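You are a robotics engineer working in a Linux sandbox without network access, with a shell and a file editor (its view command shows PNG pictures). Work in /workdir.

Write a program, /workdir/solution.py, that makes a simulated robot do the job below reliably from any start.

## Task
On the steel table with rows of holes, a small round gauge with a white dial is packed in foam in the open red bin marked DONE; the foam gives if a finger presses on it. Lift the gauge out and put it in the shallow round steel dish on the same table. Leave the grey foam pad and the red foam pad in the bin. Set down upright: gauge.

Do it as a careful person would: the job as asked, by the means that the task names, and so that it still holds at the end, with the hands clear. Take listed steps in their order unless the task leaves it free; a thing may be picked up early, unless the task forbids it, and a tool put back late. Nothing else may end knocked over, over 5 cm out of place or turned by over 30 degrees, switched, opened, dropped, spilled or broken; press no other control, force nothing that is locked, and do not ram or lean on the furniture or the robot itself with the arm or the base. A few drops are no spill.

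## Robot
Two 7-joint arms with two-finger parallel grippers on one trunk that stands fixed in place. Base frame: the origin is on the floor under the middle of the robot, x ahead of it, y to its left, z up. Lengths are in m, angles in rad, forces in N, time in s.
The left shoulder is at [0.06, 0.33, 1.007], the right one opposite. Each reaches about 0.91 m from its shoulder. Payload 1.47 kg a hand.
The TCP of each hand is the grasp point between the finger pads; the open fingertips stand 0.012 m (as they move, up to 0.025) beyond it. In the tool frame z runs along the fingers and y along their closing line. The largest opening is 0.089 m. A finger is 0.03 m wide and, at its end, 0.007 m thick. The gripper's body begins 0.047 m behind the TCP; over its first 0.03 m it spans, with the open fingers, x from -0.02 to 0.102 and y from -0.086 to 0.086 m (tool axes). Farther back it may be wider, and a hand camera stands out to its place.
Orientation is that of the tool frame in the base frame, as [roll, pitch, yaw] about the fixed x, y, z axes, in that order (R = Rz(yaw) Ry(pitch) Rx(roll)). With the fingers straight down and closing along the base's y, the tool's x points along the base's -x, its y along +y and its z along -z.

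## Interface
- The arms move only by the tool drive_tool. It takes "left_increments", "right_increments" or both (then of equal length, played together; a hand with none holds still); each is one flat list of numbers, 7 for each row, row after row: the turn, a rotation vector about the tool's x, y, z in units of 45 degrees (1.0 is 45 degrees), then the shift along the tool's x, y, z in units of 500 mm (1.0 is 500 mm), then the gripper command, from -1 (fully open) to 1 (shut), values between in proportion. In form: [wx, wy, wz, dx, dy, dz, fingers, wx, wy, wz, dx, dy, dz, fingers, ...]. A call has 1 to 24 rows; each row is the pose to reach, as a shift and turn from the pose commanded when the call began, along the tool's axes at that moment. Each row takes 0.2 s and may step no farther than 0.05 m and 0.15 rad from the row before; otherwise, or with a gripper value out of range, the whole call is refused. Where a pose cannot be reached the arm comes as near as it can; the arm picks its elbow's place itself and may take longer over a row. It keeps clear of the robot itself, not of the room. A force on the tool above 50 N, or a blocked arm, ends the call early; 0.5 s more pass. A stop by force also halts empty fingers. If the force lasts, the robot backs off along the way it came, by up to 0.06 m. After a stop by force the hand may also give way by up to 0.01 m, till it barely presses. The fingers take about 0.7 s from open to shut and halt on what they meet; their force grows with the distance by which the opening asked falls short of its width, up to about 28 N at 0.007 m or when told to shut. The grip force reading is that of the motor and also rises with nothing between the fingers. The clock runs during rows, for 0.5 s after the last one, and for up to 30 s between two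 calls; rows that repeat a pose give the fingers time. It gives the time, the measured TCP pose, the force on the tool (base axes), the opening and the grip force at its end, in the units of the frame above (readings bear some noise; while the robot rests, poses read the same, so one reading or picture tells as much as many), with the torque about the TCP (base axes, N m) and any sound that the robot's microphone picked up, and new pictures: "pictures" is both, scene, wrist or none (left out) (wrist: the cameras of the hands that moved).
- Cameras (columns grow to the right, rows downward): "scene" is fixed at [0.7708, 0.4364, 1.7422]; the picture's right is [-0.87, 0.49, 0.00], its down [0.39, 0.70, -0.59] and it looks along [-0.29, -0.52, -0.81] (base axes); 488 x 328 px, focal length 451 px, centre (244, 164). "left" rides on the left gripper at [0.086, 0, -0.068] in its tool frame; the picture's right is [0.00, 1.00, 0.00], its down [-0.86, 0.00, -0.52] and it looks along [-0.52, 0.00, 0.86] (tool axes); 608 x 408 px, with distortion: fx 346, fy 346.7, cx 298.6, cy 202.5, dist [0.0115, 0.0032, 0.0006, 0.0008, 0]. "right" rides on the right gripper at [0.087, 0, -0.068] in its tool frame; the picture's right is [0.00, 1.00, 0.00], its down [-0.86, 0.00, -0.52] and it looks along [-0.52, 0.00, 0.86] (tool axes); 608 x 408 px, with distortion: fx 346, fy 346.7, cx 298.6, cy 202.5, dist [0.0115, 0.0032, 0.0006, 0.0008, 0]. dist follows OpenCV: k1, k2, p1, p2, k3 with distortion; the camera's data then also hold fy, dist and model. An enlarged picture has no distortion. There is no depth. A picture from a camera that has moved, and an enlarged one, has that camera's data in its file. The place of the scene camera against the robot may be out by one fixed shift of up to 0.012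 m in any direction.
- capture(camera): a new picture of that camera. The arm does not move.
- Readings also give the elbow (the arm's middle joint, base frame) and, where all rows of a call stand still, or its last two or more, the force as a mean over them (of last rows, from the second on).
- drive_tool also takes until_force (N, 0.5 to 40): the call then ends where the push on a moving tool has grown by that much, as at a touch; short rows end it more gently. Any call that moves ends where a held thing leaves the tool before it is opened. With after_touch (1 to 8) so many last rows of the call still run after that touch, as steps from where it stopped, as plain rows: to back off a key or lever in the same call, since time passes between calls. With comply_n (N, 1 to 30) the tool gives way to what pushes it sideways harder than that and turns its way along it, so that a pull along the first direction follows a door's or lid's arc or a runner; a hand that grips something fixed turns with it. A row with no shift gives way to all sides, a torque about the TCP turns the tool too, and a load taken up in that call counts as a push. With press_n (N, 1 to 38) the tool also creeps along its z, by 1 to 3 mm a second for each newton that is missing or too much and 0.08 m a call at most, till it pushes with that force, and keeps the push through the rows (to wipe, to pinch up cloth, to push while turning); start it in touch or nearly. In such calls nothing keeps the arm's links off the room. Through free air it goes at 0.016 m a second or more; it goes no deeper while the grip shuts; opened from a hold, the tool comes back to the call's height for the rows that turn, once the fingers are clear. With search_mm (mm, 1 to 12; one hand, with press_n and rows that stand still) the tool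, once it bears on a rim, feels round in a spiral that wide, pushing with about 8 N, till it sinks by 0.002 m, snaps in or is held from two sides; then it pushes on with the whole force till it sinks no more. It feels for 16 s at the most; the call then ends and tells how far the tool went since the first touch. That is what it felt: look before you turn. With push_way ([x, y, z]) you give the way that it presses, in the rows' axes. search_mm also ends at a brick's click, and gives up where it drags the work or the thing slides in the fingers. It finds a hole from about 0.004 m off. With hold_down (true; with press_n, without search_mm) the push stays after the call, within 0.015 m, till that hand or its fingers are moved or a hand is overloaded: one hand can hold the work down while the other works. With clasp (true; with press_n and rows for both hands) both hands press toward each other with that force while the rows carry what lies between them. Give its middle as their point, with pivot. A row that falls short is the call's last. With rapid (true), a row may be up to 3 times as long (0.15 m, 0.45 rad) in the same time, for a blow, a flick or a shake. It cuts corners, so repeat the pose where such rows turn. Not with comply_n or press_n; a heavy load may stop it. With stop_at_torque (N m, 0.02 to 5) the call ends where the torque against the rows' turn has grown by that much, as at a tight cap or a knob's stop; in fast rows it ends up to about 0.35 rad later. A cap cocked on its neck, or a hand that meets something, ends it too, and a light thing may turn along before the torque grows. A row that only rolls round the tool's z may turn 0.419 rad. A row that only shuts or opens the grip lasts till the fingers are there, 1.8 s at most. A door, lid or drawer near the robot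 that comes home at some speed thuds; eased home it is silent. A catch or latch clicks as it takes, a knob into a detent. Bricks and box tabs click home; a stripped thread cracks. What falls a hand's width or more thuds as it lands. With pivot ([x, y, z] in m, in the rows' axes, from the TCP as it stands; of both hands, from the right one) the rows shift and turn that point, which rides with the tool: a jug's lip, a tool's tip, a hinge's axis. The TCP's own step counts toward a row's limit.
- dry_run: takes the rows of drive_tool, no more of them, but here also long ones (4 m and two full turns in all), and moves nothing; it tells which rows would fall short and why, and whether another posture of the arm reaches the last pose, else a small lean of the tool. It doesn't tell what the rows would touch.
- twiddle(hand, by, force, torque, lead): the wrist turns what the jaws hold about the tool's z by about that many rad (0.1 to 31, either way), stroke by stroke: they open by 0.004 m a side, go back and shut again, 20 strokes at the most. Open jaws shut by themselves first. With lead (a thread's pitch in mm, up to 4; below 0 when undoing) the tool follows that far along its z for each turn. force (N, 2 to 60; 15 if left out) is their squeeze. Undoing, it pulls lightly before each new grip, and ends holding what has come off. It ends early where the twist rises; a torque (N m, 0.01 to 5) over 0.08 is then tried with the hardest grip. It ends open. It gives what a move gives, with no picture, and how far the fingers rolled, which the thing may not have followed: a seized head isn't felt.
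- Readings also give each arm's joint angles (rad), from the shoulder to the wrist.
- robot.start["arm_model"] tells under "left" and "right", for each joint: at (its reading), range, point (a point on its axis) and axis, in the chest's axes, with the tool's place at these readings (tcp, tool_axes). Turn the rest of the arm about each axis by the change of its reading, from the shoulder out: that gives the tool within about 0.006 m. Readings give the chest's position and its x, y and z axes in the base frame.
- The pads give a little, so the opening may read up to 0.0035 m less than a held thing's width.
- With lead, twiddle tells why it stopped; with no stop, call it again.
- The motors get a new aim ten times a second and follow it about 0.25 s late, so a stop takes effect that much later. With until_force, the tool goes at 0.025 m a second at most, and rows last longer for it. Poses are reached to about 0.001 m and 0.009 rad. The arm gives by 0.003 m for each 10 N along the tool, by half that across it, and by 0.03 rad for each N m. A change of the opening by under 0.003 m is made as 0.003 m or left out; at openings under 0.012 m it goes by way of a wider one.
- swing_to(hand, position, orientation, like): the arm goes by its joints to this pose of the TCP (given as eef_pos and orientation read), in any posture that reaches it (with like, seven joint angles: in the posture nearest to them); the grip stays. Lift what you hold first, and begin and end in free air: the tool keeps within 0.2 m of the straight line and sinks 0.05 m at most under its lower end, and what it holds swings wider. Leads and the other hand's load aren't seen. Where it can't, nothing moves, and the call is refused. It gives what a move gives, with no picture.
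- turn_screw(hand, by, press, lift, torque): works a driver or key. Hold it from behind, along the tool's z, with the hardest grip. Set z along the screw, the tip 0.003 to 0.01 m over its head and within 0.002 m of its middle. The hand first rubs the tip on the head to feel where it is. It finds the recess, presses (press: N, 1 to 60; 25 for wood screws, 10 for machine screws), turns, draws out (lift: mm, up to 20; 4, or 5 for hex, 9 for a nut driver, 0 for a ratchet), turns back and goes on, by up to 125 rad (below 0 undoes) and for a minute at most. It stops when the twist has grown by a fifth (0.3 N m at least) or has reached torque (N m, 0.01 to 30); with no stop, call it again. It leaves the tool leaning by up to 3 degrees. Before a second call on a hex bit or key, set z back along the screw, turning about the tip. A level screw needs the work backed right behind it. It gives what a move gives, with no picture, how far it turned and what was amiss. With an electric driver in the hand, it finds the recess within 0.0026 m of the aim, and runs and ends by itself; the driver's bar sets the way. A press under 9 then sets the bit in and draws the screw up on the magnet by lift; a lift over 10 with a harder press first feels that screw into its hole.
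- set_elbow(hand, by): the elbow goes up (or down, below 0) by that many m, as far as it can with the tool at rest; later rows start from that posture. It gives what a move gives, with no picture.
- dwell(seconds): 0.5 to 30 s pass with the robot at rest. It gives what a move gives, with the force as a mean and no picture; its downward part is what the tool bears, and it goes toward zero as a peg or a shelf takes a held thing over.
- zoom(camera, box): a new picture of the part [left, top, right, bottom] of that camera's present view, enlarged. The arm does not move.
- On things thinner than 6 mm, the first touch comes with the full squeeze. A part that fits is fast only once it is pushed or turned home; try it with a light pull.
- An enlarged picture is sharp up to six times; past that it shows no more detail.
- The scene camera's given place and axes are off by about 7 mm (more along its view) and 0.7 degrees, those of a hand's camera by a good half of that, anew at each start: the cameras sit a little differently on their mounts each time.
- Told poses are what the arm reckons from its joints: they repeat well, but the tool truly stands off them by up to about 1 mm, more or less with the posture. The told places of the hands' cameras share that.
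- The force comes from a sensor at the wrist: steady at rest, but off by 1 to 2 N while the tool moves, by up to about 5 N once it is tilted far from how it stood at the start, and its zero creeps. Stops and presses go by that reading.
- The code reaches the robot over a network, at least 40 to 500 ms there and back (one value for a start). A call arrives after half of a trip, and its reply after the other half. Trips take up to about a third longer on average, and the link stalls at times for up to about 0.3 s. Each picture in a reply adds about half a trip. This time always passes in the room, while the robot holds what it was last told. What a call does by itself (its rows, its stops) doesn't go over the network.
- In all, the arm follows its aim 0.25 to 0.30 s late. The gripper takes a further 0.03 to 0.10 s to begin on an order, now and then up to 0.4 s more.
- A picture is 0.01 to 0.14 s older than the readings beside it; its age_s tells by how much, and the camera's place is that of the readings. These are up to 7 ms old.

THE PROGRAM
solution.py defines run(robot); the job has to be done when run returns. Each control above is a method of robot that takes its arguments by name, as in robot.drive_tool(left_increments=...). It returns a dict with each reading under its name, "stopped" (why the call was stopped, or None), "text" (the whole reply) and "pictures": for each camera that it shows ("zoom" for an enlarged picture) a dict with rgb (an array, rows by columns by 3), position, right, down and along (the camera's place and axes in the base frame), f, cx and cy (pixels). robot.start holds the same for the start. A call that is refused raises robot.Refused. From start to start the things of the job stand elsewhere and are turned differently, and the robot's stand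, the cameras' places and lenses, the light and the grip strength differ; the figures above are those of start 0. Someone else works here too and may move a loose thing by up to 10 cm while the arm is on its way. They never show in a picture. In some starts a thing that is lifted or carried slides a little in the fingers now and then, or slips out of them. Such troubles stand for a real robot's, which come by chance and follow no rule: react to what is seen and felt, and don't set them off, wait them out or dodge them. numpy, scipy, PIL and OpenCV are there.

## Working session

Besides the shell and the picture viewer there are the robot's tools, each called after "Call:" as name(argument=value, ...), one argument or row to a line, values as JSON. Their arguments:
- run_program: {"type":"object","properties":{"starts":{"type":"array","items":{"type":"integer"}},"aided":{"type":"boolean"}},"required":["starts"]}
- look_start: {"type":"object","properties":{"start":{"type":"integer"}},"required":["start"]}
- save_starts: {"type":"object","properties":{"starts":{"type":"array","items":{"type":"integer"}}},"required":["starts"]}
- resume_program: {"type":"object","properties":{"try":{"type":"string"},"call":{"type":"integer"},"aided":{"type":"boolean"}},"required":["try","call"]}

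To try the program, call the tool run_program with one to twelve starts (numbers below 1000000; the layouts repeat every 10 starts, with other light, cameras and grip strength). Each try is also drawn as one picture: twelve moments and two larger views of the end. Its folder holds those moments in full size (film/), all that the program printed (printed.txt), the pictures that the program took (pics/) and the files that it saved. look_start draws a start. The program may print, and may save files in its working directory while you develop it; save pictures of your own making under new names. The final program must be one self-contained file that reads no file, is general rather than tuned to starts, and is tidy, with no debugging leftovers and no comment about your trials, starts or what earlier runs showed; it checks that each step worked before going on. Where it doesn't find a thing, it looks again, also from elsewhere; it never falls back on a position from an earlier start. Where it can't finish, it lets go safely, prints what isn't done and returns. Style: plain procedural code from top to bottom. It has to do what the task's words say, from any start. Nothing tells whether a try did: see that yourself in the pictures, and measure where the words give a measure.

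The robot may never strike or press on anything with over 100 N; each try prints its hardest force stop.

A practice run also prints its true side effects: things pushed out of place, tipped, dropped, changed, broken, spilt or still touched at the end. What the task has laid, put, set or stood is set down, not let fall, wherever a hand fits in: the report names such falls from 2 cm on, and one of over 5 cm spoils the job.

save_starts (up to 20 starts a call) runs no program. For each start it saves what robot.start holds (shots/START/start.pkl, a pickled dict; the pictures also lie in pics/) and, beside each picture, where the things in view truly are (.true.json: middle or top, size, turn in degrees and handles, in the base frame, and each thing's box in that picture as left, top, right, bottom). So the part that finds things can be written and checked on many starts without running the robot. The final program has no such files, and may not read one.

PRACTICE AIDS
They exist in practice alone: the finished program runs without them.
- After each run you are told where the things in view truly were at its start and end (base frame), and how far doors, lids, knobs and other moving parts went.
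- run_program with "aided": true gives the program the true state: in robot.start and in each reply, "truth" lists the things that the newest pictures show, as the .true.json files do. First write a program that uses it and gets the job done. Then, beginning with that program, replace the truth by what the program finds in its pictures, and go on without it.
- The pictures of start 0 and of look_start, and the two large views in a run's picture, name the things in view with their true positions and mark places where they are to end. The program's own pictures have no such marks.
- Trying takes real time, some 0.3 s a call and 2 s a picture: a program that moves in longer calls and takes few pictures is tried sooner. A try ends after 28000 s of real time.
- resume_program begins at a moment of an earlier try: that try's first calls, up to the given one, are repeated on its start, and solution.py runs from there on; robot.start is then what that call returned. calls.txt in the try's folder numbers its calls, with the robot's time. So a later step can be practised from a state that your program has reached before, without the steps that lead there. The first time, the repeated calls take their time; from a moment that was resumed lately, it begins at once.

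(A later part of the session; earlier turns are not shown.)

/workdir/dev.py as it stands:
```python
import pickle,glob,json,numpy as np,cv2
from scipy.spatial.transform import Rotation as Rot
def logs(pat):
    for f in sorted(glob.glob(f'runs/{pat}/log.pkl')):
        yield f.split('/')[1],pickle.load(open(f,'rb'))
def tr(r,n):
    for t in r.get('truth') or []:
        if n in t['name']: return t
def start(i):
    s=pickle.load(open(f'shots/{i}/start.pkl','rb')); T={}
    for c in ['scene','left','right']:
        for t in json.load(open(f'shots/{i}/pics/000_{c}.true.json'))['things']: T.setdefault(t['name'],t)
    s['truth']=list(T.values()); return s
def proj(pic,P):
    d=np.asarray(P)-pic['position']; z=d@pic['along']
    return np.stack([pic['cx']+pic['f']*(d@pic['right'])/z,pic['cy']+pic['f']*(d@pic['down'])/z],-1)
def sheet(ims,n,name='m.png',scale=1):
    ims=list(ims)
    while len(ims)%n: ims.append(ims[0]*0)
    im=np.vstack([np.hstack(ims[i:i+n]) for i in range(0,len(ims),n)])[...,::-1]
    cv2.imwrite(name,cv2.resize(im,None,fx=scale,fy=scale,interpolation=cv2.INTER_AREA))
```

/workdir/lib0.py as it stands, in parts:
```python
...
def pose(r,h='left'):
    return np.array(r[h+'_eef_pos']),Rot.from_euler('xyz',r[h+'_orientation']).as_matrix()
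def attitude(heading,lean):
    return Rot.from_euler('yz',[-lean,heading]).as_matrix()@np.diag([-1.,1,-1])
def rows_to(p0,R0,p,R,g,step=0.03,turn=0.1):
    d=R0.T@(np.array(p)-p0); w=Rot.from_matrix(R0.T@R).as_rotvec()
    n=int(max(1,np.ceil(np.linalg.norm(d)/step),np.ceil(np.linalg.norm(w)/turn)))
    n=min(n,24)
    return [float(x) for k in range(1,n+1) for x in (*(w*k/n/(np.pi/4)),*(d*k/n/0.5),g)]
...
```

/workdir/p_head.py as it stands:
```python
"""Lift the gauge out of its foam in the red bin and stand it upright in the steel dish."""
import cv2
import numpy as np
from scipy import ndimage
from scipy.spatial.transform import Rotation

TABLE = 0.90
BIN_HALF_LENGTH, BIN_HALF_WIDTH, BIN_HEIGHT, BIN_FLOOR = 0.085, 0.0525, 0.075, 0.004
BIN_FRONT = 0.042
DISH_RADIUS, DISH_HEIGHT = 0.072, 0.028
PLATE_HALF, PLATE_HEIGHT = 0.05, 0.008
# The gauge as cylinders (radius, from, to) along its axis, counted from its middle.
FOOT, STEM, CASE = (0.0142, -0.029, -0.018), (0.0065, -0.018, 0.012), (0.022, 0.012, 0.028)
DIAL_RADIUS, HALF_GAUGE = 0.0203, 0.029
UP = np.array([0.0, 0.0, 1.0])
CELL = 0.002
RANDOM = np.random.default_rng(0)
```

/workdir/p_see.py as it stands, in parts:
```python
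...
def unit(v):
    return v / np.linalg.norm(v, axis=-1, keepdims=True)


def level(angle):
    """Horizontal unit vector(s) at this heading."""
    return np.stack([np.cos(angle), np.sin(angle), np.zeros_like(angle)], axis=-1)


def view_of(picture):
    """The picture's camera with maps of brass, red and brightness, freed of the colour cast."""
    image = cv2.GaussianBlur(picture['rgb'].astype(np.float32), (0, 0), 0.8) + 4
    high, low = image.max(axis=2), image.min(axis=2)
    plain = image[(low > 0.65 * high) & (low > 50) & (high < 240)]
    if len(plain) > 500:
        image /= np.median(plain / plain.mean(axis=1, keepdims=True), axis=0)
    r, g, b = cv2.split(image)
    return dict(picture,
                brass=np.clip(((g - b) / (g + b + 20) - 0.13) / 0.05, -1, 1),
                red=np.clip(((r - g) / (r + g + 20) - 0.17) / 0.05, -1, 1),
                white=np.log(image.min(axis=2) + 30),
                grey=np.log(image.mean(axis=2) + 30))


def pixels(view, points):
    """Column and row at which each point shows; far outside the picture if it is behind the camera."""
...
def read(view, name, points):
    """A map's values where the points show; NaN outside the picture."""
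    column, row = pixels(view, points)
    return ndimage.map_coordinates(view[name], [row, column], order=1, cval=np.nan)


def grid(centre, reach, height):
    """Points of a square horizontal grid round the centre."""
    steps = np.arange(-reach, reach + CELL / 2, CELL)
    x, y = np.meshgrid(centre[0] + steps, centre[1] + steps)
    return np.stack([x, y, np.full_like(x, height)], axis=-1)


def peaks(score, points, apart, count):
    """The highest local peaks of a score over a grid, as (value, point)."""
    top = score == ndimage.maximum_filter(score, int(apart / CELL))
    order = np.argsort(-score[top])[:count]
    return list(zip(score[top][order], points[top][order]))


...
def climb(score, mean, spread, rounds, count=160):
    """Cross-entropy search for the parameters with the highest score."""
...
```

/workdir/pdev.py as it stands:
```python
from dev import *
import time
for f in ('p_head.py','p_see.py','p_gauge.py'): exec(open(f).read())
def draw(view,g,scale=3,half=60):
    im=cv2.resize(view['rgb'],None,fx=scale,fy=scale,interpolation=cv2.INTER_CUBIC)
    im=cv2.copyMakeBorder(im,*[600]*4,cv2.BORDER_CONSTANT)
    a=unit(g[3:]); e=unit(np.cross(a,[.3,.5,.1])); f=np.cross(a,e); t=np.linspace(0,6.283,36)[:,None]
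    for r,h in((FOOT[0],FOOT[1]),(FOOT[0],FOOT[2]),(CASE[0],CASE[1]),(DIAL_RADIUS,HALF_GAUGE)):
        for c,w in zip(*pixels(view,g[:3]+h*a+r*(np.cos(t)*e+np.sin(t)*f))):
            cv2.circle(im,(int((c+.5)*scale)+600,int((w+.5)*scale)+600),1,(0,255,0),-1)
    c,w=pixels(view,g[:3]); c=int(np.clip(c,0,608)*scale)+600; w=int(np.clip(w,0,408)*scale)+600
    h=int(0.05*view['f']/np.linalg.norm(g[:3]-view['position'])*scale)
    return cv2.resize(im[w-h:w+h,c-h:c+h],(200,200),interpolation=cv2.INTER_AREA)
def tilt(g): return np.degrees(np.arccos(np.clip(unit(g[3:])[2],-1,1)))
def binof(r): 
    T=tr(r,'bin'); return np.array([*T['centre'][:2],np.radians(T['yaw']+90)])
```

```bash
cd /workdir; cat > p_dish.py <<'E'


# ---------------------------------------------------------------- the dish, the posts and the hand's camera

def outline_votes(view, points, outline, normals):
    """For each grid point: how well a flat outline centred there lies along the picture's edges (up to 1)."""
    size = 2 * int(abs(outline).max() / CELL) + 7
    along, across = 0.0, 0.0
    for name, faint in (('grey', 0.04), ('blue', 0.012)):
        flat = np.where(read(view, 'red', points) > 0, np.nan, read(view, name, points))
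        dy, dx = np.nan_to_num(np.gradient(flat / faint))
        along, across = along + dx * dx - dy * dy, across + 2 * dx * dy
    strength = np.hypot(along, across) + 1
    cells = tuple(np.rint(outline[:, 1::-1].T / CELL).astype(int) + size // 2)
    angle = 2 * np.arctan2(normals[:, 1], normals[:, 0])
    votes = 0.0
    for field, weights in ((along, np.cos(angle)), (across, np.sin(angle))):
        kernel = np.zeros((size, size), np.float32)
        np.add.at(kernel, cells, weights / len(outline))
        votes = votes + cv2.filter2D(np.float32(field / strength), -1, cv2.GaussianBlur(kernel, (0, 0), 0.7),
                                     borderType=cv2.BORDER_CONSTANT)
    return votes


def dish_votes(view, points):
    normals = level(np.arange(240) * np.pi / 120)
    return outline_votes(view, points, DISH_RADIUS * normals, normals)


def plate_votes(view, points, heading):
    normals = np.repeat(level(heading + np.arange(4) * np.pi / 2), 50, axis=0)
    outline = PLATE_HALF * (normals + np.tile(np.linspace(-1, 1, 50), 4)[:, None] * np.cross(UP, normals))
    return outline_votes(view, points, outline, normals)


def camera_offset(now):
    """Where the hand's camera truly sits against its told place, in tool axes, judged by the open fingers' outline."""
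    view, (tcp, axes) = view_of(now['pictures']['left']), pose_of(now)
    points, normals = [], []
    for side in (-1, 1):
        corners = tcp + (FINGER_OUTLINE + [0, now['left_grip_width'] / 2, 0]) * [1, side, 1] @ axes.T
        for first, second in zip(corners, corners[1:]):
            for share in np.linspace(0.15, 0.85, 6):
                points.append(first + share * (second - first))
                normals.append(side * unit(np.cross(points[-1] - view['position'], second - first)))

    def contrast(offsets, width):
        shifted, step = np.array(points) - (offsets @ axes.T)[:, None], width * np.array(normals)
        return np.tanh(np.nan_to_num(read(view, 'grey', shifted + step) - read(view, 'grey', shifted - step)) / 0.6).mean(axis=1)

    offset = climb(lambda offsets, _: contrast(offsets, 0.002), np.zeros(3), [0.004] * 3, 8)
    offset = climb(lambda offsets, _: contrast(offsets, 0.0006), offset, [0.0008] * 3, 8)
    return offset, contrast(offset[None], 0.0006)[0]
E
cat >> p_head.py <<'E'
# Corners of an open finger as its camera sees it, in tool axes, with y counted from the pad's face.
FINGER_OUTLINE = np.array([[0.014, 0.0095, 0.002], [0.014, 0.0095, 0.014], [0.014, 0.001, 0.013],
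                           [-0.0153, 0.001, 0.0123], [-0.0153, 0.001, -0.012]])
E
sed -i "s/                grey=np.log(image.mean(axis=2) + 30))/                grey=np.log(image.mean(axis=2) + 30),\n                blue=cv2.GaussianBlur(np.log((b + 30) \/ (r + 30)), (0, 0), 0.8))/" p_see.py
sed -i "s/'p_gauge.py')/'p_gauge.py','p_dish.py')/" pdev.py
cat >> pdev.py <<'E'
def pose_of(r): return np.array(r['left_eef_pos']),Rotation.from_euler('xyz',r['left_orientation']).as_matrix()
def uv(P,b): d=np.asarray(P)[:2]-b[:2]; return np.round([(d[0]+d[1])/2**.5,(d[0]-d[1])/2**.5],3).tolist()
def cview(r,off):
    v=view_of(r['pictures']['left']); v['position']=v['position']+pose_of(r)[1]@off; return v
E
cat > t.py <<'E'
exec(open('pdev.py').read())
ims=[]
for n,L in logs('006_*'):
    b=binof(L[0]); T=np.array(tr(L[0],'dish')['centre'])
    off,q=camera_offset(L[1]); o0,q0=camera_offset(L[0])
    print(n,(off*1e3).round(1),round(q,2),(o0*1e3).round(1),round(q0,2))
    V=[view_of(L[0]['pictures'][c]) for c in('scene','right')]+[cview(r,off) for r in L if r.get('pictures')][:5]
    P=grid(b+[.1,0,0],0.35,0.928); S=[dish_votes(v,P) for v in V]
    for s in S:
        pk=peaks(s,P,0.05,2); print('  ',round(pk[0][0],2),((pk[0][1]-T)[:2]*1e3).round().tolist(),round(pk[1][0],2),end=' |')
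    print()
    P2=grid(b+[.1,0,0],0.4,0.908); S2=[plate_votes(v,P2,b[2]) for v in V[:5]]
    tot=sum(cv2.dilate(np.maximum(s,0)**2,np.ones((k,k))) for s,k in zip(S2,(9,5,1,1,1)))
    print('   plates',[(round(float(a),2),uv(p,b)) for a,p in peaks(tot,P2,0.1,4)])
    if n[-1] in '279':
        for v,s in list(zip(V,S))[::2]:
            ims.append(np.uint8(np.dstack([np.clip((np.nan_to_num(read(v,'grey',P))-3.5)*110,0,255)]*3)))
            ims.append(cv2.applyColorMap(np.uint8(np.clip(s*400,0,255)),cv2.COLORMAP_JET)[...,::-1])
sheet(ims,8,scale=0.6)
E
python t.py
```

```text
006_start0 [-2.6 -0.4  0.6] 0.88 [-2.3 -0.7  0.6] 0.81
   0.74 [-8.0, -8.0] 0.33 |   0.62 [14.0, 4.0] 0.35 |   0.68 [-6.0, 2.0] 0.29 |   0.67 [-4.0, 2.0] 0.27 |   0.43 [-2.0, 2.0] 0.26 |   0.48 [-2.0, 2.0] 0.33 |   0.53 [-2.0, 2.0] 0.24 |
   plates [(0.73, [-0.034, 0.263]), (0.52, [-0.119, -0.113]), (0.45, [0.305, 0.215]), (0.41, [-0.02, -0.113])]
006_start1 [1.  4.4 0.5] 0.91 [0.8 4.5 0.3] 0.84
   0.68 [17.0, -11.0] 0.3 |   0.61 [1.0, 1.0] 0.25 |   0.71 [1.0, -3.0] 0.25 |   0.52 [1.0, -1.0] 0.22 |   0.56 [-1.0, -1.0] 0.28 |   0.65 [-1.0, -1.0] 0.35 |   0.46 [-1.0, 1.0] 0.41 |
   plates [(1.0, [-0.033, 0.267]), (0.26, [-0.12, -0.086]), (0.25, [-0.037, -0.11]), (0.23, [-0.034, 0.161])]
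006_start2 [-1.2  0.3  0.6] 0.9 [-0.7  0.   0.8] 0.81
   0.68 [-7.0, -6.0] 0.27 |   0.53 [9.0, 0.0] 0.27 |   0.65 [3.0, 4.0] 0.27 |   0.57 [3.0, 2.0] 0.24 |   0.43 [3.0, 4.0] 0.26 |   0.42 [3.0, 2.0] 0.31 |   0.48 [3.0, 2.0] 0.24 |
   plates [(0.99, [-0.03, 0.267]), (0.4, [0.311, 0.218]), (0.36, [-0.033, -0.112]), (0.32, [-0.117, -0.112])]
006_start3 [4.5 1.1 0.7] 0.87 [4.9 0.8 0.8] 0.61
   0.68 [-1.0, -4.0] 0.32 |   0.5 [9.0, 2.0] 0.28 |   0.38 [-3.0, -4.0] 0.24 |   0.68 [-5.0, 0.0] 0.24 |   0.34 [-7.0, 2.0] 0.24 |   0.49 [-5.0, 0.0] 0.29 |   0.5 [-3.0, 2.0] 0.27 |
   plates [(0.71, [-0.034, 0.263]), (0.65, [0.3, 0.218]), (0.52, [-0.122, -0.113]), (0.35, [-0.021, -0.112])]
006_start4 [ 1.9  1.  -0.9] 0.87 [ 2.   0.8 -1.1] 0.78
   0.64 [7.0, 2.0] 0.31 |   0.69 [-1.0, -2.0] 0.31 |   0.54 [-1.0, 0.0] 0.31 |   0.68 [-1.0, 0.0] 0.26 |   0.4 [-1.0, 0.0] 0.26 |   0.32 [29.0, -16.0] 0.3 |   0.57 [-1.0, 0.0] 0.3 |
   plates [(1.08, [-0.033, 0.267]), (0.57, [0.303, 0.215]), (0.49, [-0.023, -0.11]), (0.48, [-0.119, -0.102])]
006_start5 [ 2.3 -0.8 -0.2] 0.89 [ 2.4 -0.5 -0.2] 0.82
   0.56 [-8.0, -5.0] 0.26 |   0.71 [-4.0, -1.0] 0.27 |   0.43 [-4.0, 1.0] 0.25 |   0.45 [-4.0, 3.0] 0.22 |   0.33 [-6.0, 7.0] 0.24 |   0.22 [-2.0, -89.0] 0.2 |   0.37 [-6.0, 7.0] 0.24 |
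   plates [(0.79, [-0.031, 0.266]), (0.63, [0.303, 0.212]), (0.34, [-0.02, 0.161]), (0.31, [0.038, 0.001])]
006_start6 [-2.7  1.4 10. ] 0.75 [-2.8  1.4  9.9] 0.7
   0.59 [-2.0, -8.0] 0.25 |   0.63 [2.0, 2.0] 0.22 |   0.75 [-4.0, 0.0] 0.28 |   0.71 [-4.0, 0.0] 0.23 |   0.39 [-4.0, 2.0] 0.22 |   0.49 [-2.0, 0.0] 0.29 |   0.47 [-2.0, 4.0] 0.31 |
   plates [(0.95, [-0.033, 0.264]), (0.59, [0.304, 0.216]), (0.49, [0.013, -0.112]), (0.48, [-0.119, -0.113])]
006_start7 [-0.4  1.8  1.3] 0.9 [-0.2  1.7  1.5] 0.88
   0.38 [-6.0, -7.0] 0.33 |   0.52 [2.0, 5.0] 0.3 |   0.51 [-6.0, 1.0] 0.3 |   0.62 [0.0, 3.0] 0.22 |   0.48 [0.0, 1.0] 0.29 |   0.43 [-2.0, 3.0] 0.4 |   0.55 [0.0, 3.0] 0.3 |
   plates [(0.98, [-0.028, 0.263]), (0.53, [0.304, 0.214]), (0.3, [-0.03, 0.16]), (0.23, [0.089, 0.253])]
006_start8 [ 2.2 -0.9 -2.6] 0.87 [ 2.  -1.  -2.6] 0.72
   0.66 [3.0, -9.0] 0.3 |   0.36 [5.0, 1.0] 0.33 |   0.68 [-1.0, 3.0] 0.43 |   0.71 [-1.0, 3.0] 0.22 |   0.3 [-1.0, 3.0] 0.29 |   0.62 [-5.0, -175.0] 0.36 |   0.58 [-3.0, 3.0] 0.41 |
   plates [(0.83, [0.307, 0.214]), (0.76, [-0.031, 0.266]), (0.59, [-0.12, -0.112]), (0.36, [-0.035, -0.112])]
006_start9 [ 2.1  1.7 -2.6] 0.71 [ 1.7  1.8 -2.8] 0.55
   0.61 [4.0, 6.0] 0.36 |   0.25 [-94.0, -324.0] 0.24 |   0.85 [-4.0, 2.0] 0.23 |   0.59 [-6.0, 2.0] 0.24 |   0.39 [-8.0, 4.0] 0.24 |   0.41 [-8.0, 4.0] 0.29 |   0.63 [-6.0, 2.0] 0.23 |
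   plates [(0.84, [-0.03, 0.264]), (0.29, [-0.035, -0.112]), (0.24, [-0.119, -0.11]), (0.23, [-0.033, 0.16])]
```

View /workdir/m.png

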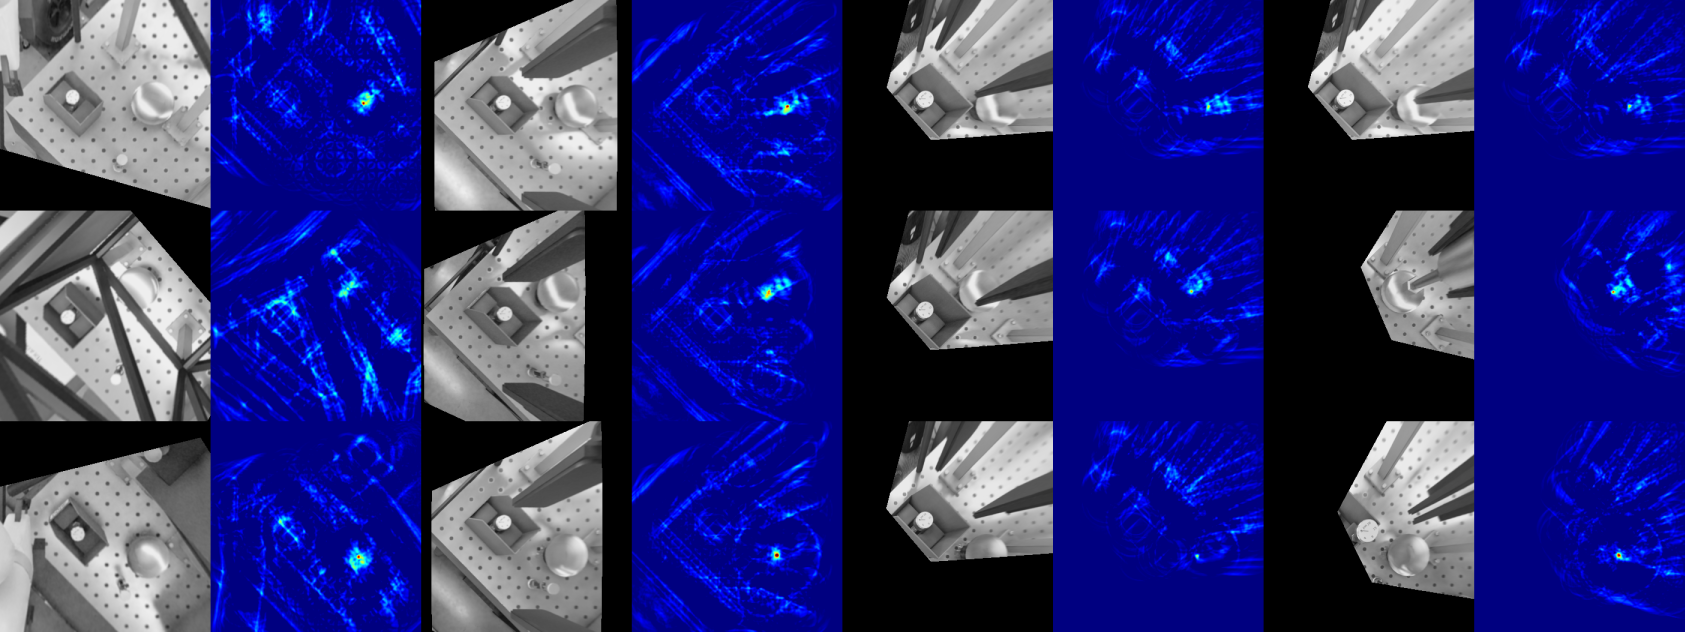

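```bash
cd /workdir; python - <<'E'
s=open('p_dish.py').read()
s=s.replace('''def camera_offset(now):''','''def post_votes(view, points, heading):
    """For each grid point: how well both flanks of a square post standing there lie on edges (up to 1)."""
    side = unit(np.cross(UP, points - view['position']))
    half = POST_HALF * (abs(side @ level(heading)) + abs(side @ level(heading + np.pi / 2)))[..., None]
    flanks = []
    for sign in (-1, 1):
        steps = [read(view, 'grey', points + UP * rise + sign * (half + 0.004) * side)
                 - read(view, 'grey', points + UP * rise + sign * (half - 0.004) * side) for rise in np.arange(0.01, 0.13, 0.02)]
        flanks.append(abs(np.tanh(np.nan_to_num(steps) / 0.15).mean(axis=0)))
    return np.minimum(*flanks)


def without_hand(view, now, held=None):
    """The view with the fingers, and the gauge if one is held, blanked out."""
    tcp, axes = pose_of(now)
    half = now['left_grip_width'] / 2
    shapes = [[[x, side * (half + y), z] for x in (-0.018, 0.018) for y, z in ((-0.001, 0.026 - 0.12 * half), (0.012, 0.026 - 0.12 * half), (-0.001, -0.05), (0.035, -0.05))]
              for side in (-1, 1)]
    if held is not None:
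        shapes.append([held[:3] + h * held[3:] + (r + 0.003) * ball for r, h in ((0.01, -0.022), (0.022, 0.02)) for ball in unit(RANDOM.normal(size=(60, 3)))])
    blank = np.zeros(view['grey'].shape, np.uint8)
    for shape in shapes:
        corners = np.column_stack(pixels(view, tcp + np.array(shape) @ axes.T))
        cv2.fillConvexPoly(blank, cv2.convexHull(np.int32(corners)), 1)
    return dict(view, **{name: np.where(blank, np.nan, view[name]) for name in ('brass', 'red', 'white', 'grey', 'blue')})


def camera_offset(now):''')
open('p_dish.py','w').write(s)
E
echo "POST_HALF = 0.0165" >> p_head.py
cat > t.py <<'E'
exec(open('pdev.py').read())
ims=[]
for n,L in logs('006_*'):
    b=binof(L[0])
    off,q=camera_offset(L[1])
    V=[view_of(L[0]['pictures'][c]) for c in('scene','right')]+[without_hand(cview(r,off),r) for r in L[:3]]
    t0=time.time()
    P2=grid(b+[.1,0,0],0.4,0.908); S2=[plate_votes(v,P2,b[2]) for v in V]
    S3=[cv2.resize(post_votes(v,P2[::2,::2],b[2]),P2.shape[:2]) for v in V]
    K=(9,5,3,3,3)
    pl=sum(cv2.dilate(np.maximum(s,0),np.ones((k,k))) for s,k in zip(S2,K))/5
    po=sum(cv2.dilate(s,np.ones((k,k))) for s,k in zip(S3,K))/5
    tot=np.sqrt(pl*po)
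    print(n,[(round(float(a),2),uv(p,b)) for a,p in peaks(tot,P2,0.1,4)],round(time.time()-t0,1))
    if n[-1] in '1279':
        ims+=[cv2.applyColorMap(np.uint8(np.clip(s*400,0,255)),cv2.COLORMAP_JET)[...,::-1] for s in (pl,po,tot)]
        ims.append(cv2.resize(np.uint8(np.dstack([np.clip((np.nan_to_num(V[4]['grey'],nan=9)-3.5)*110,0,255)]*3)),P2.shape[:2]))
sheet(ims,4,scale=0.8)
E
python t.py
```

```text
006_start0 [(0.32, [-0.011, -0.008]), (0.31, [-0.03, 0.264]), (0.26, [-0.02, 0.158]), (0.2, [-0.126, 0.106])] 0.7
006_start1 [(0.39, [-0.031, 0.269]), (0.23, [-0.013, 0.013]), (0.23, [0.074, 0.008]), (0.22, [-0.018, 0.163])] 0.6
006_start2 [(0.46, [-0.03, 0.267]), (0.27, [-0.013, -0.007]), (0.24, [0.079, 0.031]), (0.2, [-0.126, 0.112])] 0.7
006_start3 [(0.36, [-0.035, 0.264]), (0.27, [-0.014, -0.008]), (0.24, [0.3, 0.215]), (0.22, [-0.02, 0.161])] 0.7
006_start4 [(0.33, [-0.031, 0.269]), (0.3, [-0.013, -0.007]), (0.21, [0.001, 0.163]), (0.2, [0.154, 0.219])] 0.5
006_start5 [(0.31, [-0.033, 0.262]), (0.28, [-0.014, -0.006]), (0.22, [-0.023, 0.116]), (0.21, [-0.13, 0.11])] 0.5
006_start6 [(0.36, [-0.03, 0.264]), (0.33, [-0.014, -0.008]), (0.23, [0.081, 0.027]), (0.21, [-0.113, 0.105])] 0.5
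006_start7 [(0.42, [-0.028, 0.266]), (0.25, [0.304, 0.214]), (0.25, [-0.143, 0.049]), (0.21, [-0.045, -0.011])] 0.5
006_start8 [(0.37, [-0.031, 0.269]), (0.31, [0.307, 0.214]), (0.27, [-0.011, -0.008]), (0.22, [-0.02, 0.164])] 0.5
006_start9 [(0.41, [-0.028, 0.266]), (0.27, [-0.014, -0.008]), (0.22, [-0.119, 0.042]), (0.2, [0.014, -0.11])] 0.6
```

View /workdir/m.png

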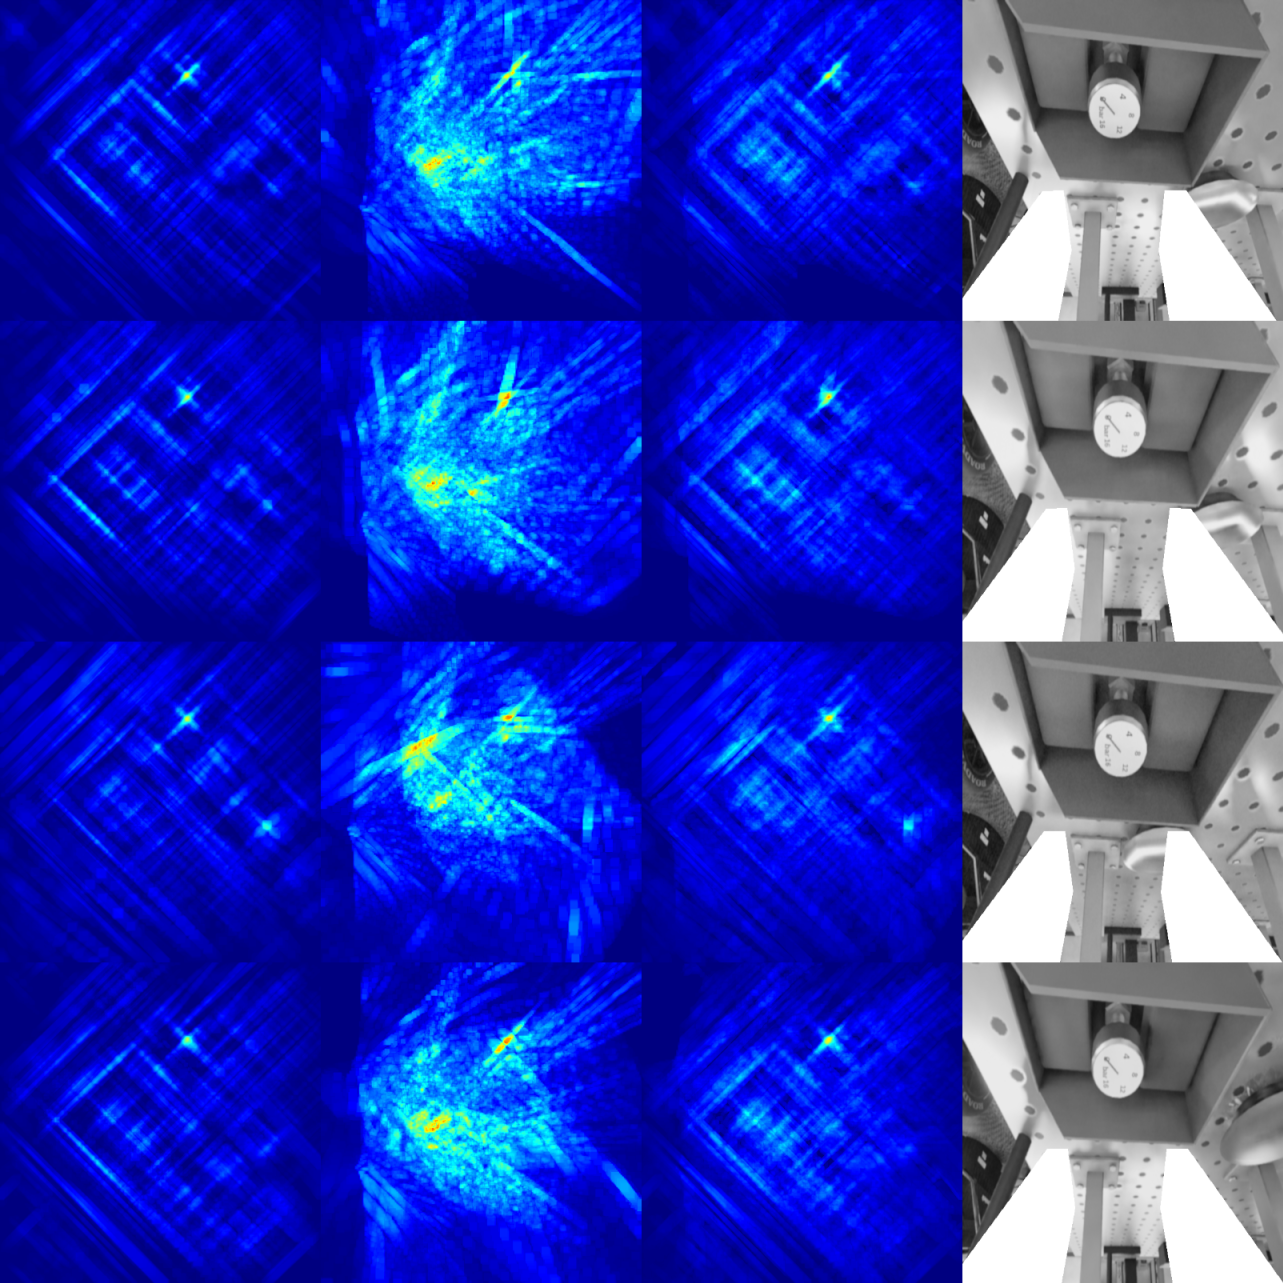

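```bash
cd /workdir; cat > ex6.py <<'E'
LOG=[]
def tr(r,n):
    for t in r['truth']:
        if n in t['name']: return t
def run(robot):
    try: job(robot)
    finally: pickle.dump([robot.start]+LOG,open('log.pkl','wb'))
def job(robot):
    r=robot.start
    g=np.array(tr(r,'gauge')['centre']); d=np.array(tr(r,'dish')['centre'])
    def view(t,hd,slant,dist):
        f=np.array([np.cos(hd),np.sin(hd),0]); R=attitude(hd,np.radians(slant-31+5))
        cam=t+dist*(np.array([0,0,1])*np.cos(np.radians(slant))-f*np.sin(np.radians(slant)))
        return cam-R@[0.086,0,-0.068],R
    def mv(r,p,R):
        p0,R0=pose(r)
        r=robot.drive_tool(left_increments=rows_to(p0,R0,p,R,-1),pictures='wrist'); LOG.append(r)
        return r
    hd=np.arctan2(d[1]-0.33,d[0]-0.06)
    r=mv(r,*view(d,hd+0.1,43,0.46))
    r=mv(r,*view(g,np.radians(25),28,0.22))
    r=mv(r,*view(g,np.radians(-25),28,0.22))
    if abs(g[0]-0.53)<0.003:
        p0,R0=pose(r); rows=[]
        for p,R in [(p0,attitude(np.radians(-70),0.3)),(p0,attitude(np.radians(60),0.3)),(p0,attitude(np.radians(140),-0.6)),(p0+[0.5,0,0],attitude(np.radians(140),-0.6))]:
            rows+=[*(Rot.from_matrix(R0.T@R).as_rotvec()/(np.pi/4)),*(R0.T@(p-p0)/0.5),-1]
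        for rr in (rows,rows[7:21]):
            o=robot.dry_run(left_increments=[float(x) for x in rr]); print({k:v for k,v in o.items()})
E
cat lib0.py ex6.py > solution.py
```

```text
(no output)
```

Call:
run_program(
  starts=[10,11,12,13,14,15,16,17,18,19],
  aided=true,
)

```text
start 10: the program ran to its end; ended at 12 s after 5 calls; force stops 0; side effects: none; picture: runs/010_start10/film.png
truly, at the start (base frame, m): screw-in compression gauge middle [0.53, 0.106, 0.933], turned -45.0 degrees; magnetic parts dish middle [0.744, 0.04, 0.914], turned -113.0 degrees; foam applicator middle [0.567, 0.143, 0.922]; scouring pad middle [0.494, 0.07, 0.915]; finished parts bin middle [0.53, 0.106, 0.937], turned -45.0 degrees; plush toy middle [0.666, -0.296, 1.315], turned -20.0 degrees; red valve spring retainer middle [0.686, 0.304, 0.955], slid to -0.0 (shut 0.0, open 0.016)
truly, at the end (base frame, m): screw-in compression gauge middle [0.53, 0.106, 0.933], turned -45.0 degrees; magnetic parts dish middle [0.744, 0.04, 0.914], turned -113.0 degrees; foam applicator middle [0.567, 0.143, 0.922]; scouring pad middle [0.494, 0.07, 0.915]; finished parts bin middle [0.53, 0.106, 0.937], turned -45.0 degrees; valve spring middle [0.686, 0.304, 0.917], turned -45.0 degrees; plush toy middle [0.666, -0.296, 1.315], turned -20.0 degrees
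truly, parts that move: red valve spring retainer slides from 0 (shut) to 16 (open) mm: -0 at the start, -0 to -0 on the way, -0 at the end
0.904, 0.962]}, {'name': 'magnetic parts dish', 'centre': [0.744, 0.04, 0.914], 'size': [0.144, 0.144, 0.028], 'yaw': -113.0, 'tilt': 0, 'foot_top_z': [0.9, 0.928]}, {'name': 'foam applicator', 'centre': [0.567, 0.143, 0.922], 'corners': [[0.612, 0.134, 0.929], [0.558, 0.188, 0.917], [0.522, 0.152, 0.929], [0.576, 0.098, 0.929]], 'top_z': 0.939}, {'name': 'scouring pad', 'centre': [0.494, 0.07, 0.915], 'corners': [[0.539, 0.061, 0.917], [0.485, 0.115, 0.917], [0.448, 0.078, 0.914], [0.502, 0.024, 0.917]], 'top_z': 0.926}, {'name': 'finished parts bin', 'centre': [0.53, 0.106, 0.937], 'size': [0.105, 0.17, 0.075], 'yaw': -45.0, 'tilt': 0, 'foot_top_z': [0.9, 0.975]}, {'name': 'red valve spring retainer', 'centre': [0.686, 0.304, 0.955], 'moves': 'slides', 'axis': [0.0, 0.0, -1.0], 'now': -0.0, 'shut_open': [0.0, 0.016]}, {'name': 'valve spring', 'centre': [0.686, 0.304, 0.917], 'size': [0.036, 0.036, 0.035], 'yaw': -45.0, 'tilt': 0, 'foot_top_z': [0.9, 0.935]}, {'name': 'plush toy', 'centre': [0.666, -0.296, 1.315], 'size': [0.199, 0.116, 0.091], 'yaw': -20.0, 'tilt': 0, 'foot_top_z': [1.27, 1.361]}], 'pictures': {}}
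{'stopped': None, 'text': 'every row is in reach', 'every row is in reach': '', 'truth': [{'name': 'screw-in compression gauge', 'centre': [0.53, 0.106, 0.933], 'size': [0.044, 0.044, 0.058], 'yaw': -45.0, 'tilt': 0, 'foot_top_z': [0.904, 0.962]}, {'name': 'magnetic parts dish', 'centre': [0.744, 0.04, 0.914], 'size': [0.144, 0.144, 0.028], 'yaw': -113.0, 'tilt': 0, 'foot_top_z': [0.9, 0.928]}, {'name': 'foam applicator', 'centre': [0.567, 0.143, 0.922], 'corners': [[0.612, 0.134, 0.929], [0.558, 0.188, 0.917], [0.522, 0.152, 0.929], [0.576, 0.098, 0.929]], 'top_z': 0.939}, {'name': 'scouring pad', 'centre': [0.494, 0.07, 0.915], 'corners': [[0.539, 0.061, 0.917], [0.485, 0.115, 0.917], [0.448, 0.078, 0.914], [0.502, 0.024, 0.917]], 'top_z': 0.926}, {'name': 'finished parts bin', 'centre': [0.53, 0.106, 0.937], 'size': [0.105, 0.17, 0.075], 'yaw': -45.0, 'tilt': 0, 'foot_top_z': [0.9, 0.975]}, {'name': 'red valve spring retainer', 'centre': [0.686, 0.304, 0.955], 'moves': 'slides', 'axis': [0.0, 0.0, -1.0], 'now': -0.0, 'shut_open': [0.0, 0.016]}, {'name': 'valve spring', 'centre': [0.686, 0.304, 0.917], 'size': [0.036, 0.036, 0.035], 'yaw': -45.0, 'tilt': 0, 'foot_top_z': [0.9, 0.935]}, {'name': 'plush toy', 'centre': [0.666, -0.296, 1.315], 'size': [0.199, 0.116, 0.091], 'yaw': -20.0, 'tilt': 0, 'foot_top_z': [1.27, 1.361]}], 'pictures': {}}

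start 11: the program ran to its end; ended at 6 s after 3 calls; force stops 0; side effects: none; picture: runs/010_start11/film.png
truly, at the start (base frame, m): screw-in compression gauge middle [0.424, 0.142, 0.933], turned -45.0 degrees; magnetic parts dish middle [0.687, 0.143, 0.914], turned -131.0 degrees; foam applicator middle [0.461, 0.178, 0.922]; scouring pad middle [0.387, 0.105, 0.915]; finished parts bin middle [0.424, 0.142, 0.937], turned -45.0 degrees; red valve spring retainer middle [0.58, 0.34, 0.955], slid to -0.0 (shut 0.0, open 0.016); valve spring middle [0.58, 0.34, 0.917], turned -45.0 degrees
truly, at the end (base frame, m): screw-in compression gauge middle [0.424, 0.142, 0.933], turned -45.0 degrees; magnetic parts dish middle [0.687, 0.143, 0.914], turned -131.0 degrees; foam applicator middle [0.461, 0.178, 0.922]; scouring pad middle [0.387, 0.105, 0.915]; finished parts bin middle [0.424, 0.142, 0.937], turned -45.0 degrees; red valve spring retainer middle [0.58, 0.34, 0.955], slid to -0.0 (shut 0.0, open 0.016); valve spring middle [0.58, 0.34, 0.917], turned -45.0 degrees
truly, parts that move: red valve spring retainer slides from 0 (shut) to 16 (open) mm: -0 at the start, -0 to -0 on the way, -0 at the end

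start 12: the program ran to its end; ended at 7 s after 3 calls; force stops 0; side effects: none; picture: runs/010_start12/film.png
truly, at the start (base frame, m): screw-in compression gauge middle [0.46, 0.106, 0.933], turned -45.0 degrees; magnetic parts dish middle [0.725, 0.106, 0.914], turned -95.0 degrees; foam applicator middle [0.496, 0.143, 0.922]; scouring pad middle [0.423, 0.07, 0.915]; finished parts bin middle [0.46, 0.106, 0.937], turned -45.0 degrees; red valve spring retainer middle [0.615, 0.304, 0.955], slid to -0.0 (shut 0.0, open 0.016); valve spring middle [0.615, 0.304, 0.917], turned -45.0 degrees
truly, at the end (base frame, m): screw-in compression gauge middle [0.46, 0.106, 0.933], turned -45.0 degrees; magnetic parts dish middle [0.725, 0.106, 0.914], turned -95.0 degrees; foam applicator middle [0.496, 0.143, 0.922]; scouring pad middle [0.423, 0.07, 0.915]; finished parts bin middle [0.46, 0.106, 0.937], turned -45.0 degrees; red valve spring retainer middle [0.615, 0.304, 0.955], slid to -0.0 (shut 0.0, open 0.016); valve spring middle [0.615, 0.304, 0.917], turned -45.0 degrees
truly, parts that move: red valve spring retainer slides from 0 (shut) to 16 (open) mm: -0 at the start, -0 to -0 on the way, -0 at the end

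start 13: the program ran to its end; ended at 8 s after 3 calls; force stops 0; side effects: none; picture: runs/010_start13/film.png
truly, at the start (base frame, m): screw-in compression gauge middle [0.495, 0.071, 0.933], turned -45.0 degrees; magnetic parts dish middle [0.712, 0.005, 0.914], turned -88.0 degrees; foam applicator middle [0.532, 0.108, 0.922]; scouring pad middle [0.458, 0.034, 0.915]; finished parts bin middle [0.495, 0.071, 0.937], turned -45.0 degrees; red valve spring retainer middle [0.65, 0.269, 0.955], slid to -0.0 (shut 0.0, open 0.016); valve spring middle [0.65, 0.269, 0.917], turned -45.0 degrees
truly, at the end (base frame, m): screw-in compression gauge middle [0.495, 0.071, 0.933], turned -45.0 degrees; magnetic parts dish middle [0.712, 0.005, 0.914], turned -88.0 degrees; foam applicator middle [0.532, 0.108, 0.922]; scouring pad middle [0.458, 0.034, 0.915]; finished parts bin middle [0.495, 0.071, 0.937], turned -45.0 degrees; red valve spring retainer middle [0.65, 0.269, 0.955], slid to -0.0 (shut 0.0, open 0.016); valve spring middle [0.65, 0.269, 0.917], turned -45.0 degrees
truly, parts that move: red valve spring retainer slides from 0 (shut) to 16 (open) mm: -0 at the start, -0 to -0 on the way, -0 at the end

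start 14: the program ran to its end; ended at 8 s after 3 calls; force stops 0; side effects: none; picture: runs/010_start14/film.png
truly, at the start (base frame, m): screw-in compression gauge middle [0.46, 0.106, 0.933], turned -45.0 degrees; magnetic parts dish middle [0.681, 0.054, 0.914], turned -8.0 degrees; foam applicator middle [0.496, 0.143, 0.922]; scouring pad middle [0.423, 0.069, 0.915]; finished parts bin middle [0.46, 0.106, 0.937], turned -45.0 degrees; red valve spring retainer middle [0.615, 0.304, 0.955], slid to -0.0 (shut 0.0, open 0.016); valve spring middle [0.615, 0.304, 0.917], turned -45.0 degrees
truly, at the end (base frame, m): screw-in compression gauge middle [0.46, 0.106, 0.933], turned -45.0 degrees; magnetic parts dish middle [0.681, 0.054, 0.914], turned -8.0 degrees; foam applicator middle [0.496, 0.143, 0.922]; scouring pad middle [0.423, 0.069, 0.915]; finished parts bin middle [0.46, 0.106, 0.937], turned -45.0 degrees; red valve spring retainer middle [0.615, 0.304, 0.955], slid to -0.0 (shut 0.0, open 0.016); valve spring middle [0.615, 0.304, 0.917], turned -45.0 degrees
truly, parts that move: red valve spring retainer slides from 0 (shut) to 16 (open) mm: -0 at the start, -0 to -0 on the way, -0 at the end

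start 15: the program ran to its end; ended at 8 s after 3 calls; force stops 0; side effects: none; picture: runs/010_start15/film.png
truly, at the start (base frame, m): screw-in compression gauge middle [0.424, 0.142, 0.933], turned -45.0 degrees; magnetic parts dish middle [0.52, 0.021, 0.914], turned 125.0 degrees; foam applicator middle [0.461, 0.178, 0.922]; scouring pad middle [0.387, 0.105, 0.915]; finished parts bin middle [0.424, 0.142, 0.937], turned -45.0 degrees; red valve spring retainer middle [0.58, 0.34, 0.955], slid to -0.0 (shut 0.0, open 0.016); valve spring middle [0.58, 0.34, 0.917], turned -45.0 degrees
truly, at the end (base frame, m): screw-in compression gauge middle [0.424, 0.142, 0.933], turned -45.0 degrees; magnetic parts dish middle [0.52, 0.021, 0.914], turned 125.0 degrees; foam applicator middle [0.461, 0.178, 0.922]; scouring pad middle [0.387, 0.105, 0.915]; finished parts bin middle [0.424, 0.142, 0.937], turned -45.0 degrees; valve spring middle [0.58, 0.34, 0.917], turned -45.0 degrees
truly, parts that move: red valve spring retainer slides from 0 (shut) to 16 (open) mm: -0 at the start, -0 to -0 on the way, -0 at the end

start 16: the program ran to its end; ended at 7 s after 3 calls; force stops 0; side effects: none; picture: runs/010_start16/film.png
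truly, at the start (base frame, m): screw-in compression gauge middle [0.495, 0.071, 0.933], turned -45.0 degrees; magnetic parts dish middle [0.733, 0.029, 0.914], turned 26.0 degrees; foam applicator middle [0.532, 0.108, 0.922]; scouring pad middle [0.458, 0.034, 0.915]; plush toy middle [0.63, -0.332, 1.315], turned -20.0 degrees; finished parts bin middle [0.495, 0.071, 0.937], turned -45.0 degrees; red valve spring retainer middle [0.65, 0.269, 0.955], slid to -0.0 (shut 0.0, open 0.016)
truly, at the end (base frame, m): screw-in compression gauge middle [0.495, 0.071, 0.933], turned -45.0 degrees; magnetic parts dish middle [0.733, 0.029, 0.914], turned 26.0 degrees; foam applicator middle [0.532, 0.108, 0.922]; scouring pad middle [0.458, 0.034, 0.915]; finished parts bin middle [0.495, 0.071, 0.937], turned -45.0 degrees; valve spring middle [0.65, 0.269, 0.917], turned -45.0 degrees; plush toy middle [0.63, -0.332, 1.315], turned -20.0 degrees
truly, parts that move: red valve spring retainer slides from 0 (shut) to 16 (open) mm: -0 at the start, -0 to -0 on the way, -0 at the end

start 17: the program ran to its end; ended at 8 s after 3 calls; force stops 0; side effects: none; picture: runs/010_start17/film.png
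truly, at the start (base frame, m): screw-in compression gauge middle [0.495, 0.142, 0.933], turned -45.0 degrees; magnetic parts dish middle [0.707, 0.058, 0.914], turned 158.0 degrees; foam applicator middle [0.532, 0.178, 0.922]; scouring pad middle [0.458, 0.105, 0.915]; finished parts bin middle [0.495, 0.142, 0.937], turned -45.0 degrees; plush toy middle [0.63, -0.261, 1.315], turned -20.0 degrees; red valve spring retainer middle [0.65, 0.34, 0.955], slid to -0.0 (shut 0.0, open 0.016)
truly, at the end (base frame, m): screw-in compression gauge middle [0.495, 0.142, 0.933], turned -45.0 degrees; magnetic parts dish middle [0.707, 0.058, 0.914], turned 158.0 degrees; foam applicator middle [0.532, 0.178, 0.922]; scouring pad middle [0.458, 0.105, 0.915]; finished parts bin middle [0.495, 0.142, 0.937], turned -45.0 degrees; valve spring middle [0.65, 0.34, 0.917], turned -45.0 degrees; plush toy middle [0.63, -0.261, 1.315], turned -20.0 degrees
truly, parts that move: red valve spring retainer slides from 0 (shut) to 16 (open) mm: -0 at the start, -0 to -0 on the way, -0 at the end

start 18: the program ran to its end; ended at 7 s after 3 calls; force stops 0; side effects: none; picture: runs/010_start18/film.png
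truly, at the start (base frame, m): screw-in compression gauge middle [0.46, 0.177, 0.933], turned -45.0 degrees; magnetic parts dish middle [0.679, 0.176, 0.914], turned -124.0 degrees; foam applicator middle [0.496, 0.214, 0.922]; scouring pad middle [0.423, 0.14, 0.915]; finished parts bin middle [0.46, 0.177, 0.937], turned -45.0 degrees; red valve spring retainer middle [0.615, 0.375, 0.955], slid to -0.0 (shut 0.0, open 0.016); valve spring middle [0.615, 0.375, 0.917], turned -45.0 degrees
truly, at the end (base frame, m): screw-in compression gauge middle [0.46, 0.177, 0.933], turned -45.0 degrees; magnetic parts dish middle [0.679, 0.176, 0.914], turned -124.0 degrees; foam applicator middle [0.496, 0.214, 0.922]; scouring pad middle [0.423, 0.14, 0.915]; finished parts bin middle [0.46, 0.177, 0.937], turned -45.0 degrees; red valve spring retainer middle [0.615, 0.375, 0.955], slid to -0.0 (shut 0.0, open 0.016); valve spring middle [0.615, 0.375, 0.917], turned -45.0 degrees
truly, parts that move: red valve spring retainer slides from 0 (shut) to 16 (open) mm: -0 at the start, -0 to -0 on the way, -0 at the end

start 19: the program ran to its end; ended at 6 s after 3 calls; force stops 0; side effects: none; picture: runs/010_start19/film.png
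truly, at the start (base frame, m): screw-in compression gauge middle [0.46, 0.106, 0.933], turned -45.0 degrees; magnetic parts dish middle [0.698, 0.2, 0.914], turned 120.0 degrees; foam applicator middle [0.496, 0.143, 0.922]; scouring pad middle [0.423, 0.069, 0.915]; plush toy middle [0.595, -0.297, 1.315], turned -20.0 degrees; finished parts bin middle [0.46, 0.106, 0.937], turned -45.0 degrees; red valve spring retainer middle [0.615, 0.304, 0.955], slid to -0.0 (shut 0.0, open 0.016); valve spring middle [0.615, 0.304, 0.917], turned -45.0 degrees
truly, at the end (base frame, m): screw-in compression gauge middle [0.46, 0.106, 0.933], turned -45.0 degrees; magnetic parts dish middle [0.698, 0.2, 0.914], turned 120.0 degrees; foam applicator middle [0.496, 0.143, 0.922]; scouring pad middle [0.423, 0.069, 0.915]; finished parts bin middle [0.46, 0.106, 0.937], turned -45.0 degrees; red valve spring retainer middle [0.615, 0.304, 0.955], slid to -0.0 (shut 0.0, open 0.016); valve spring middle [0.615, 0.304, 0.917], turned -45.0 degrees; plush toy middle [0.595, -0.297, 1.315], turned -20.0 degrees
truly, parts that move: red valve spring retainer slides from 0 (shut) to 16 (open) mm: -0 at the start, -0 to -0 on the way, -0 at the end
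```

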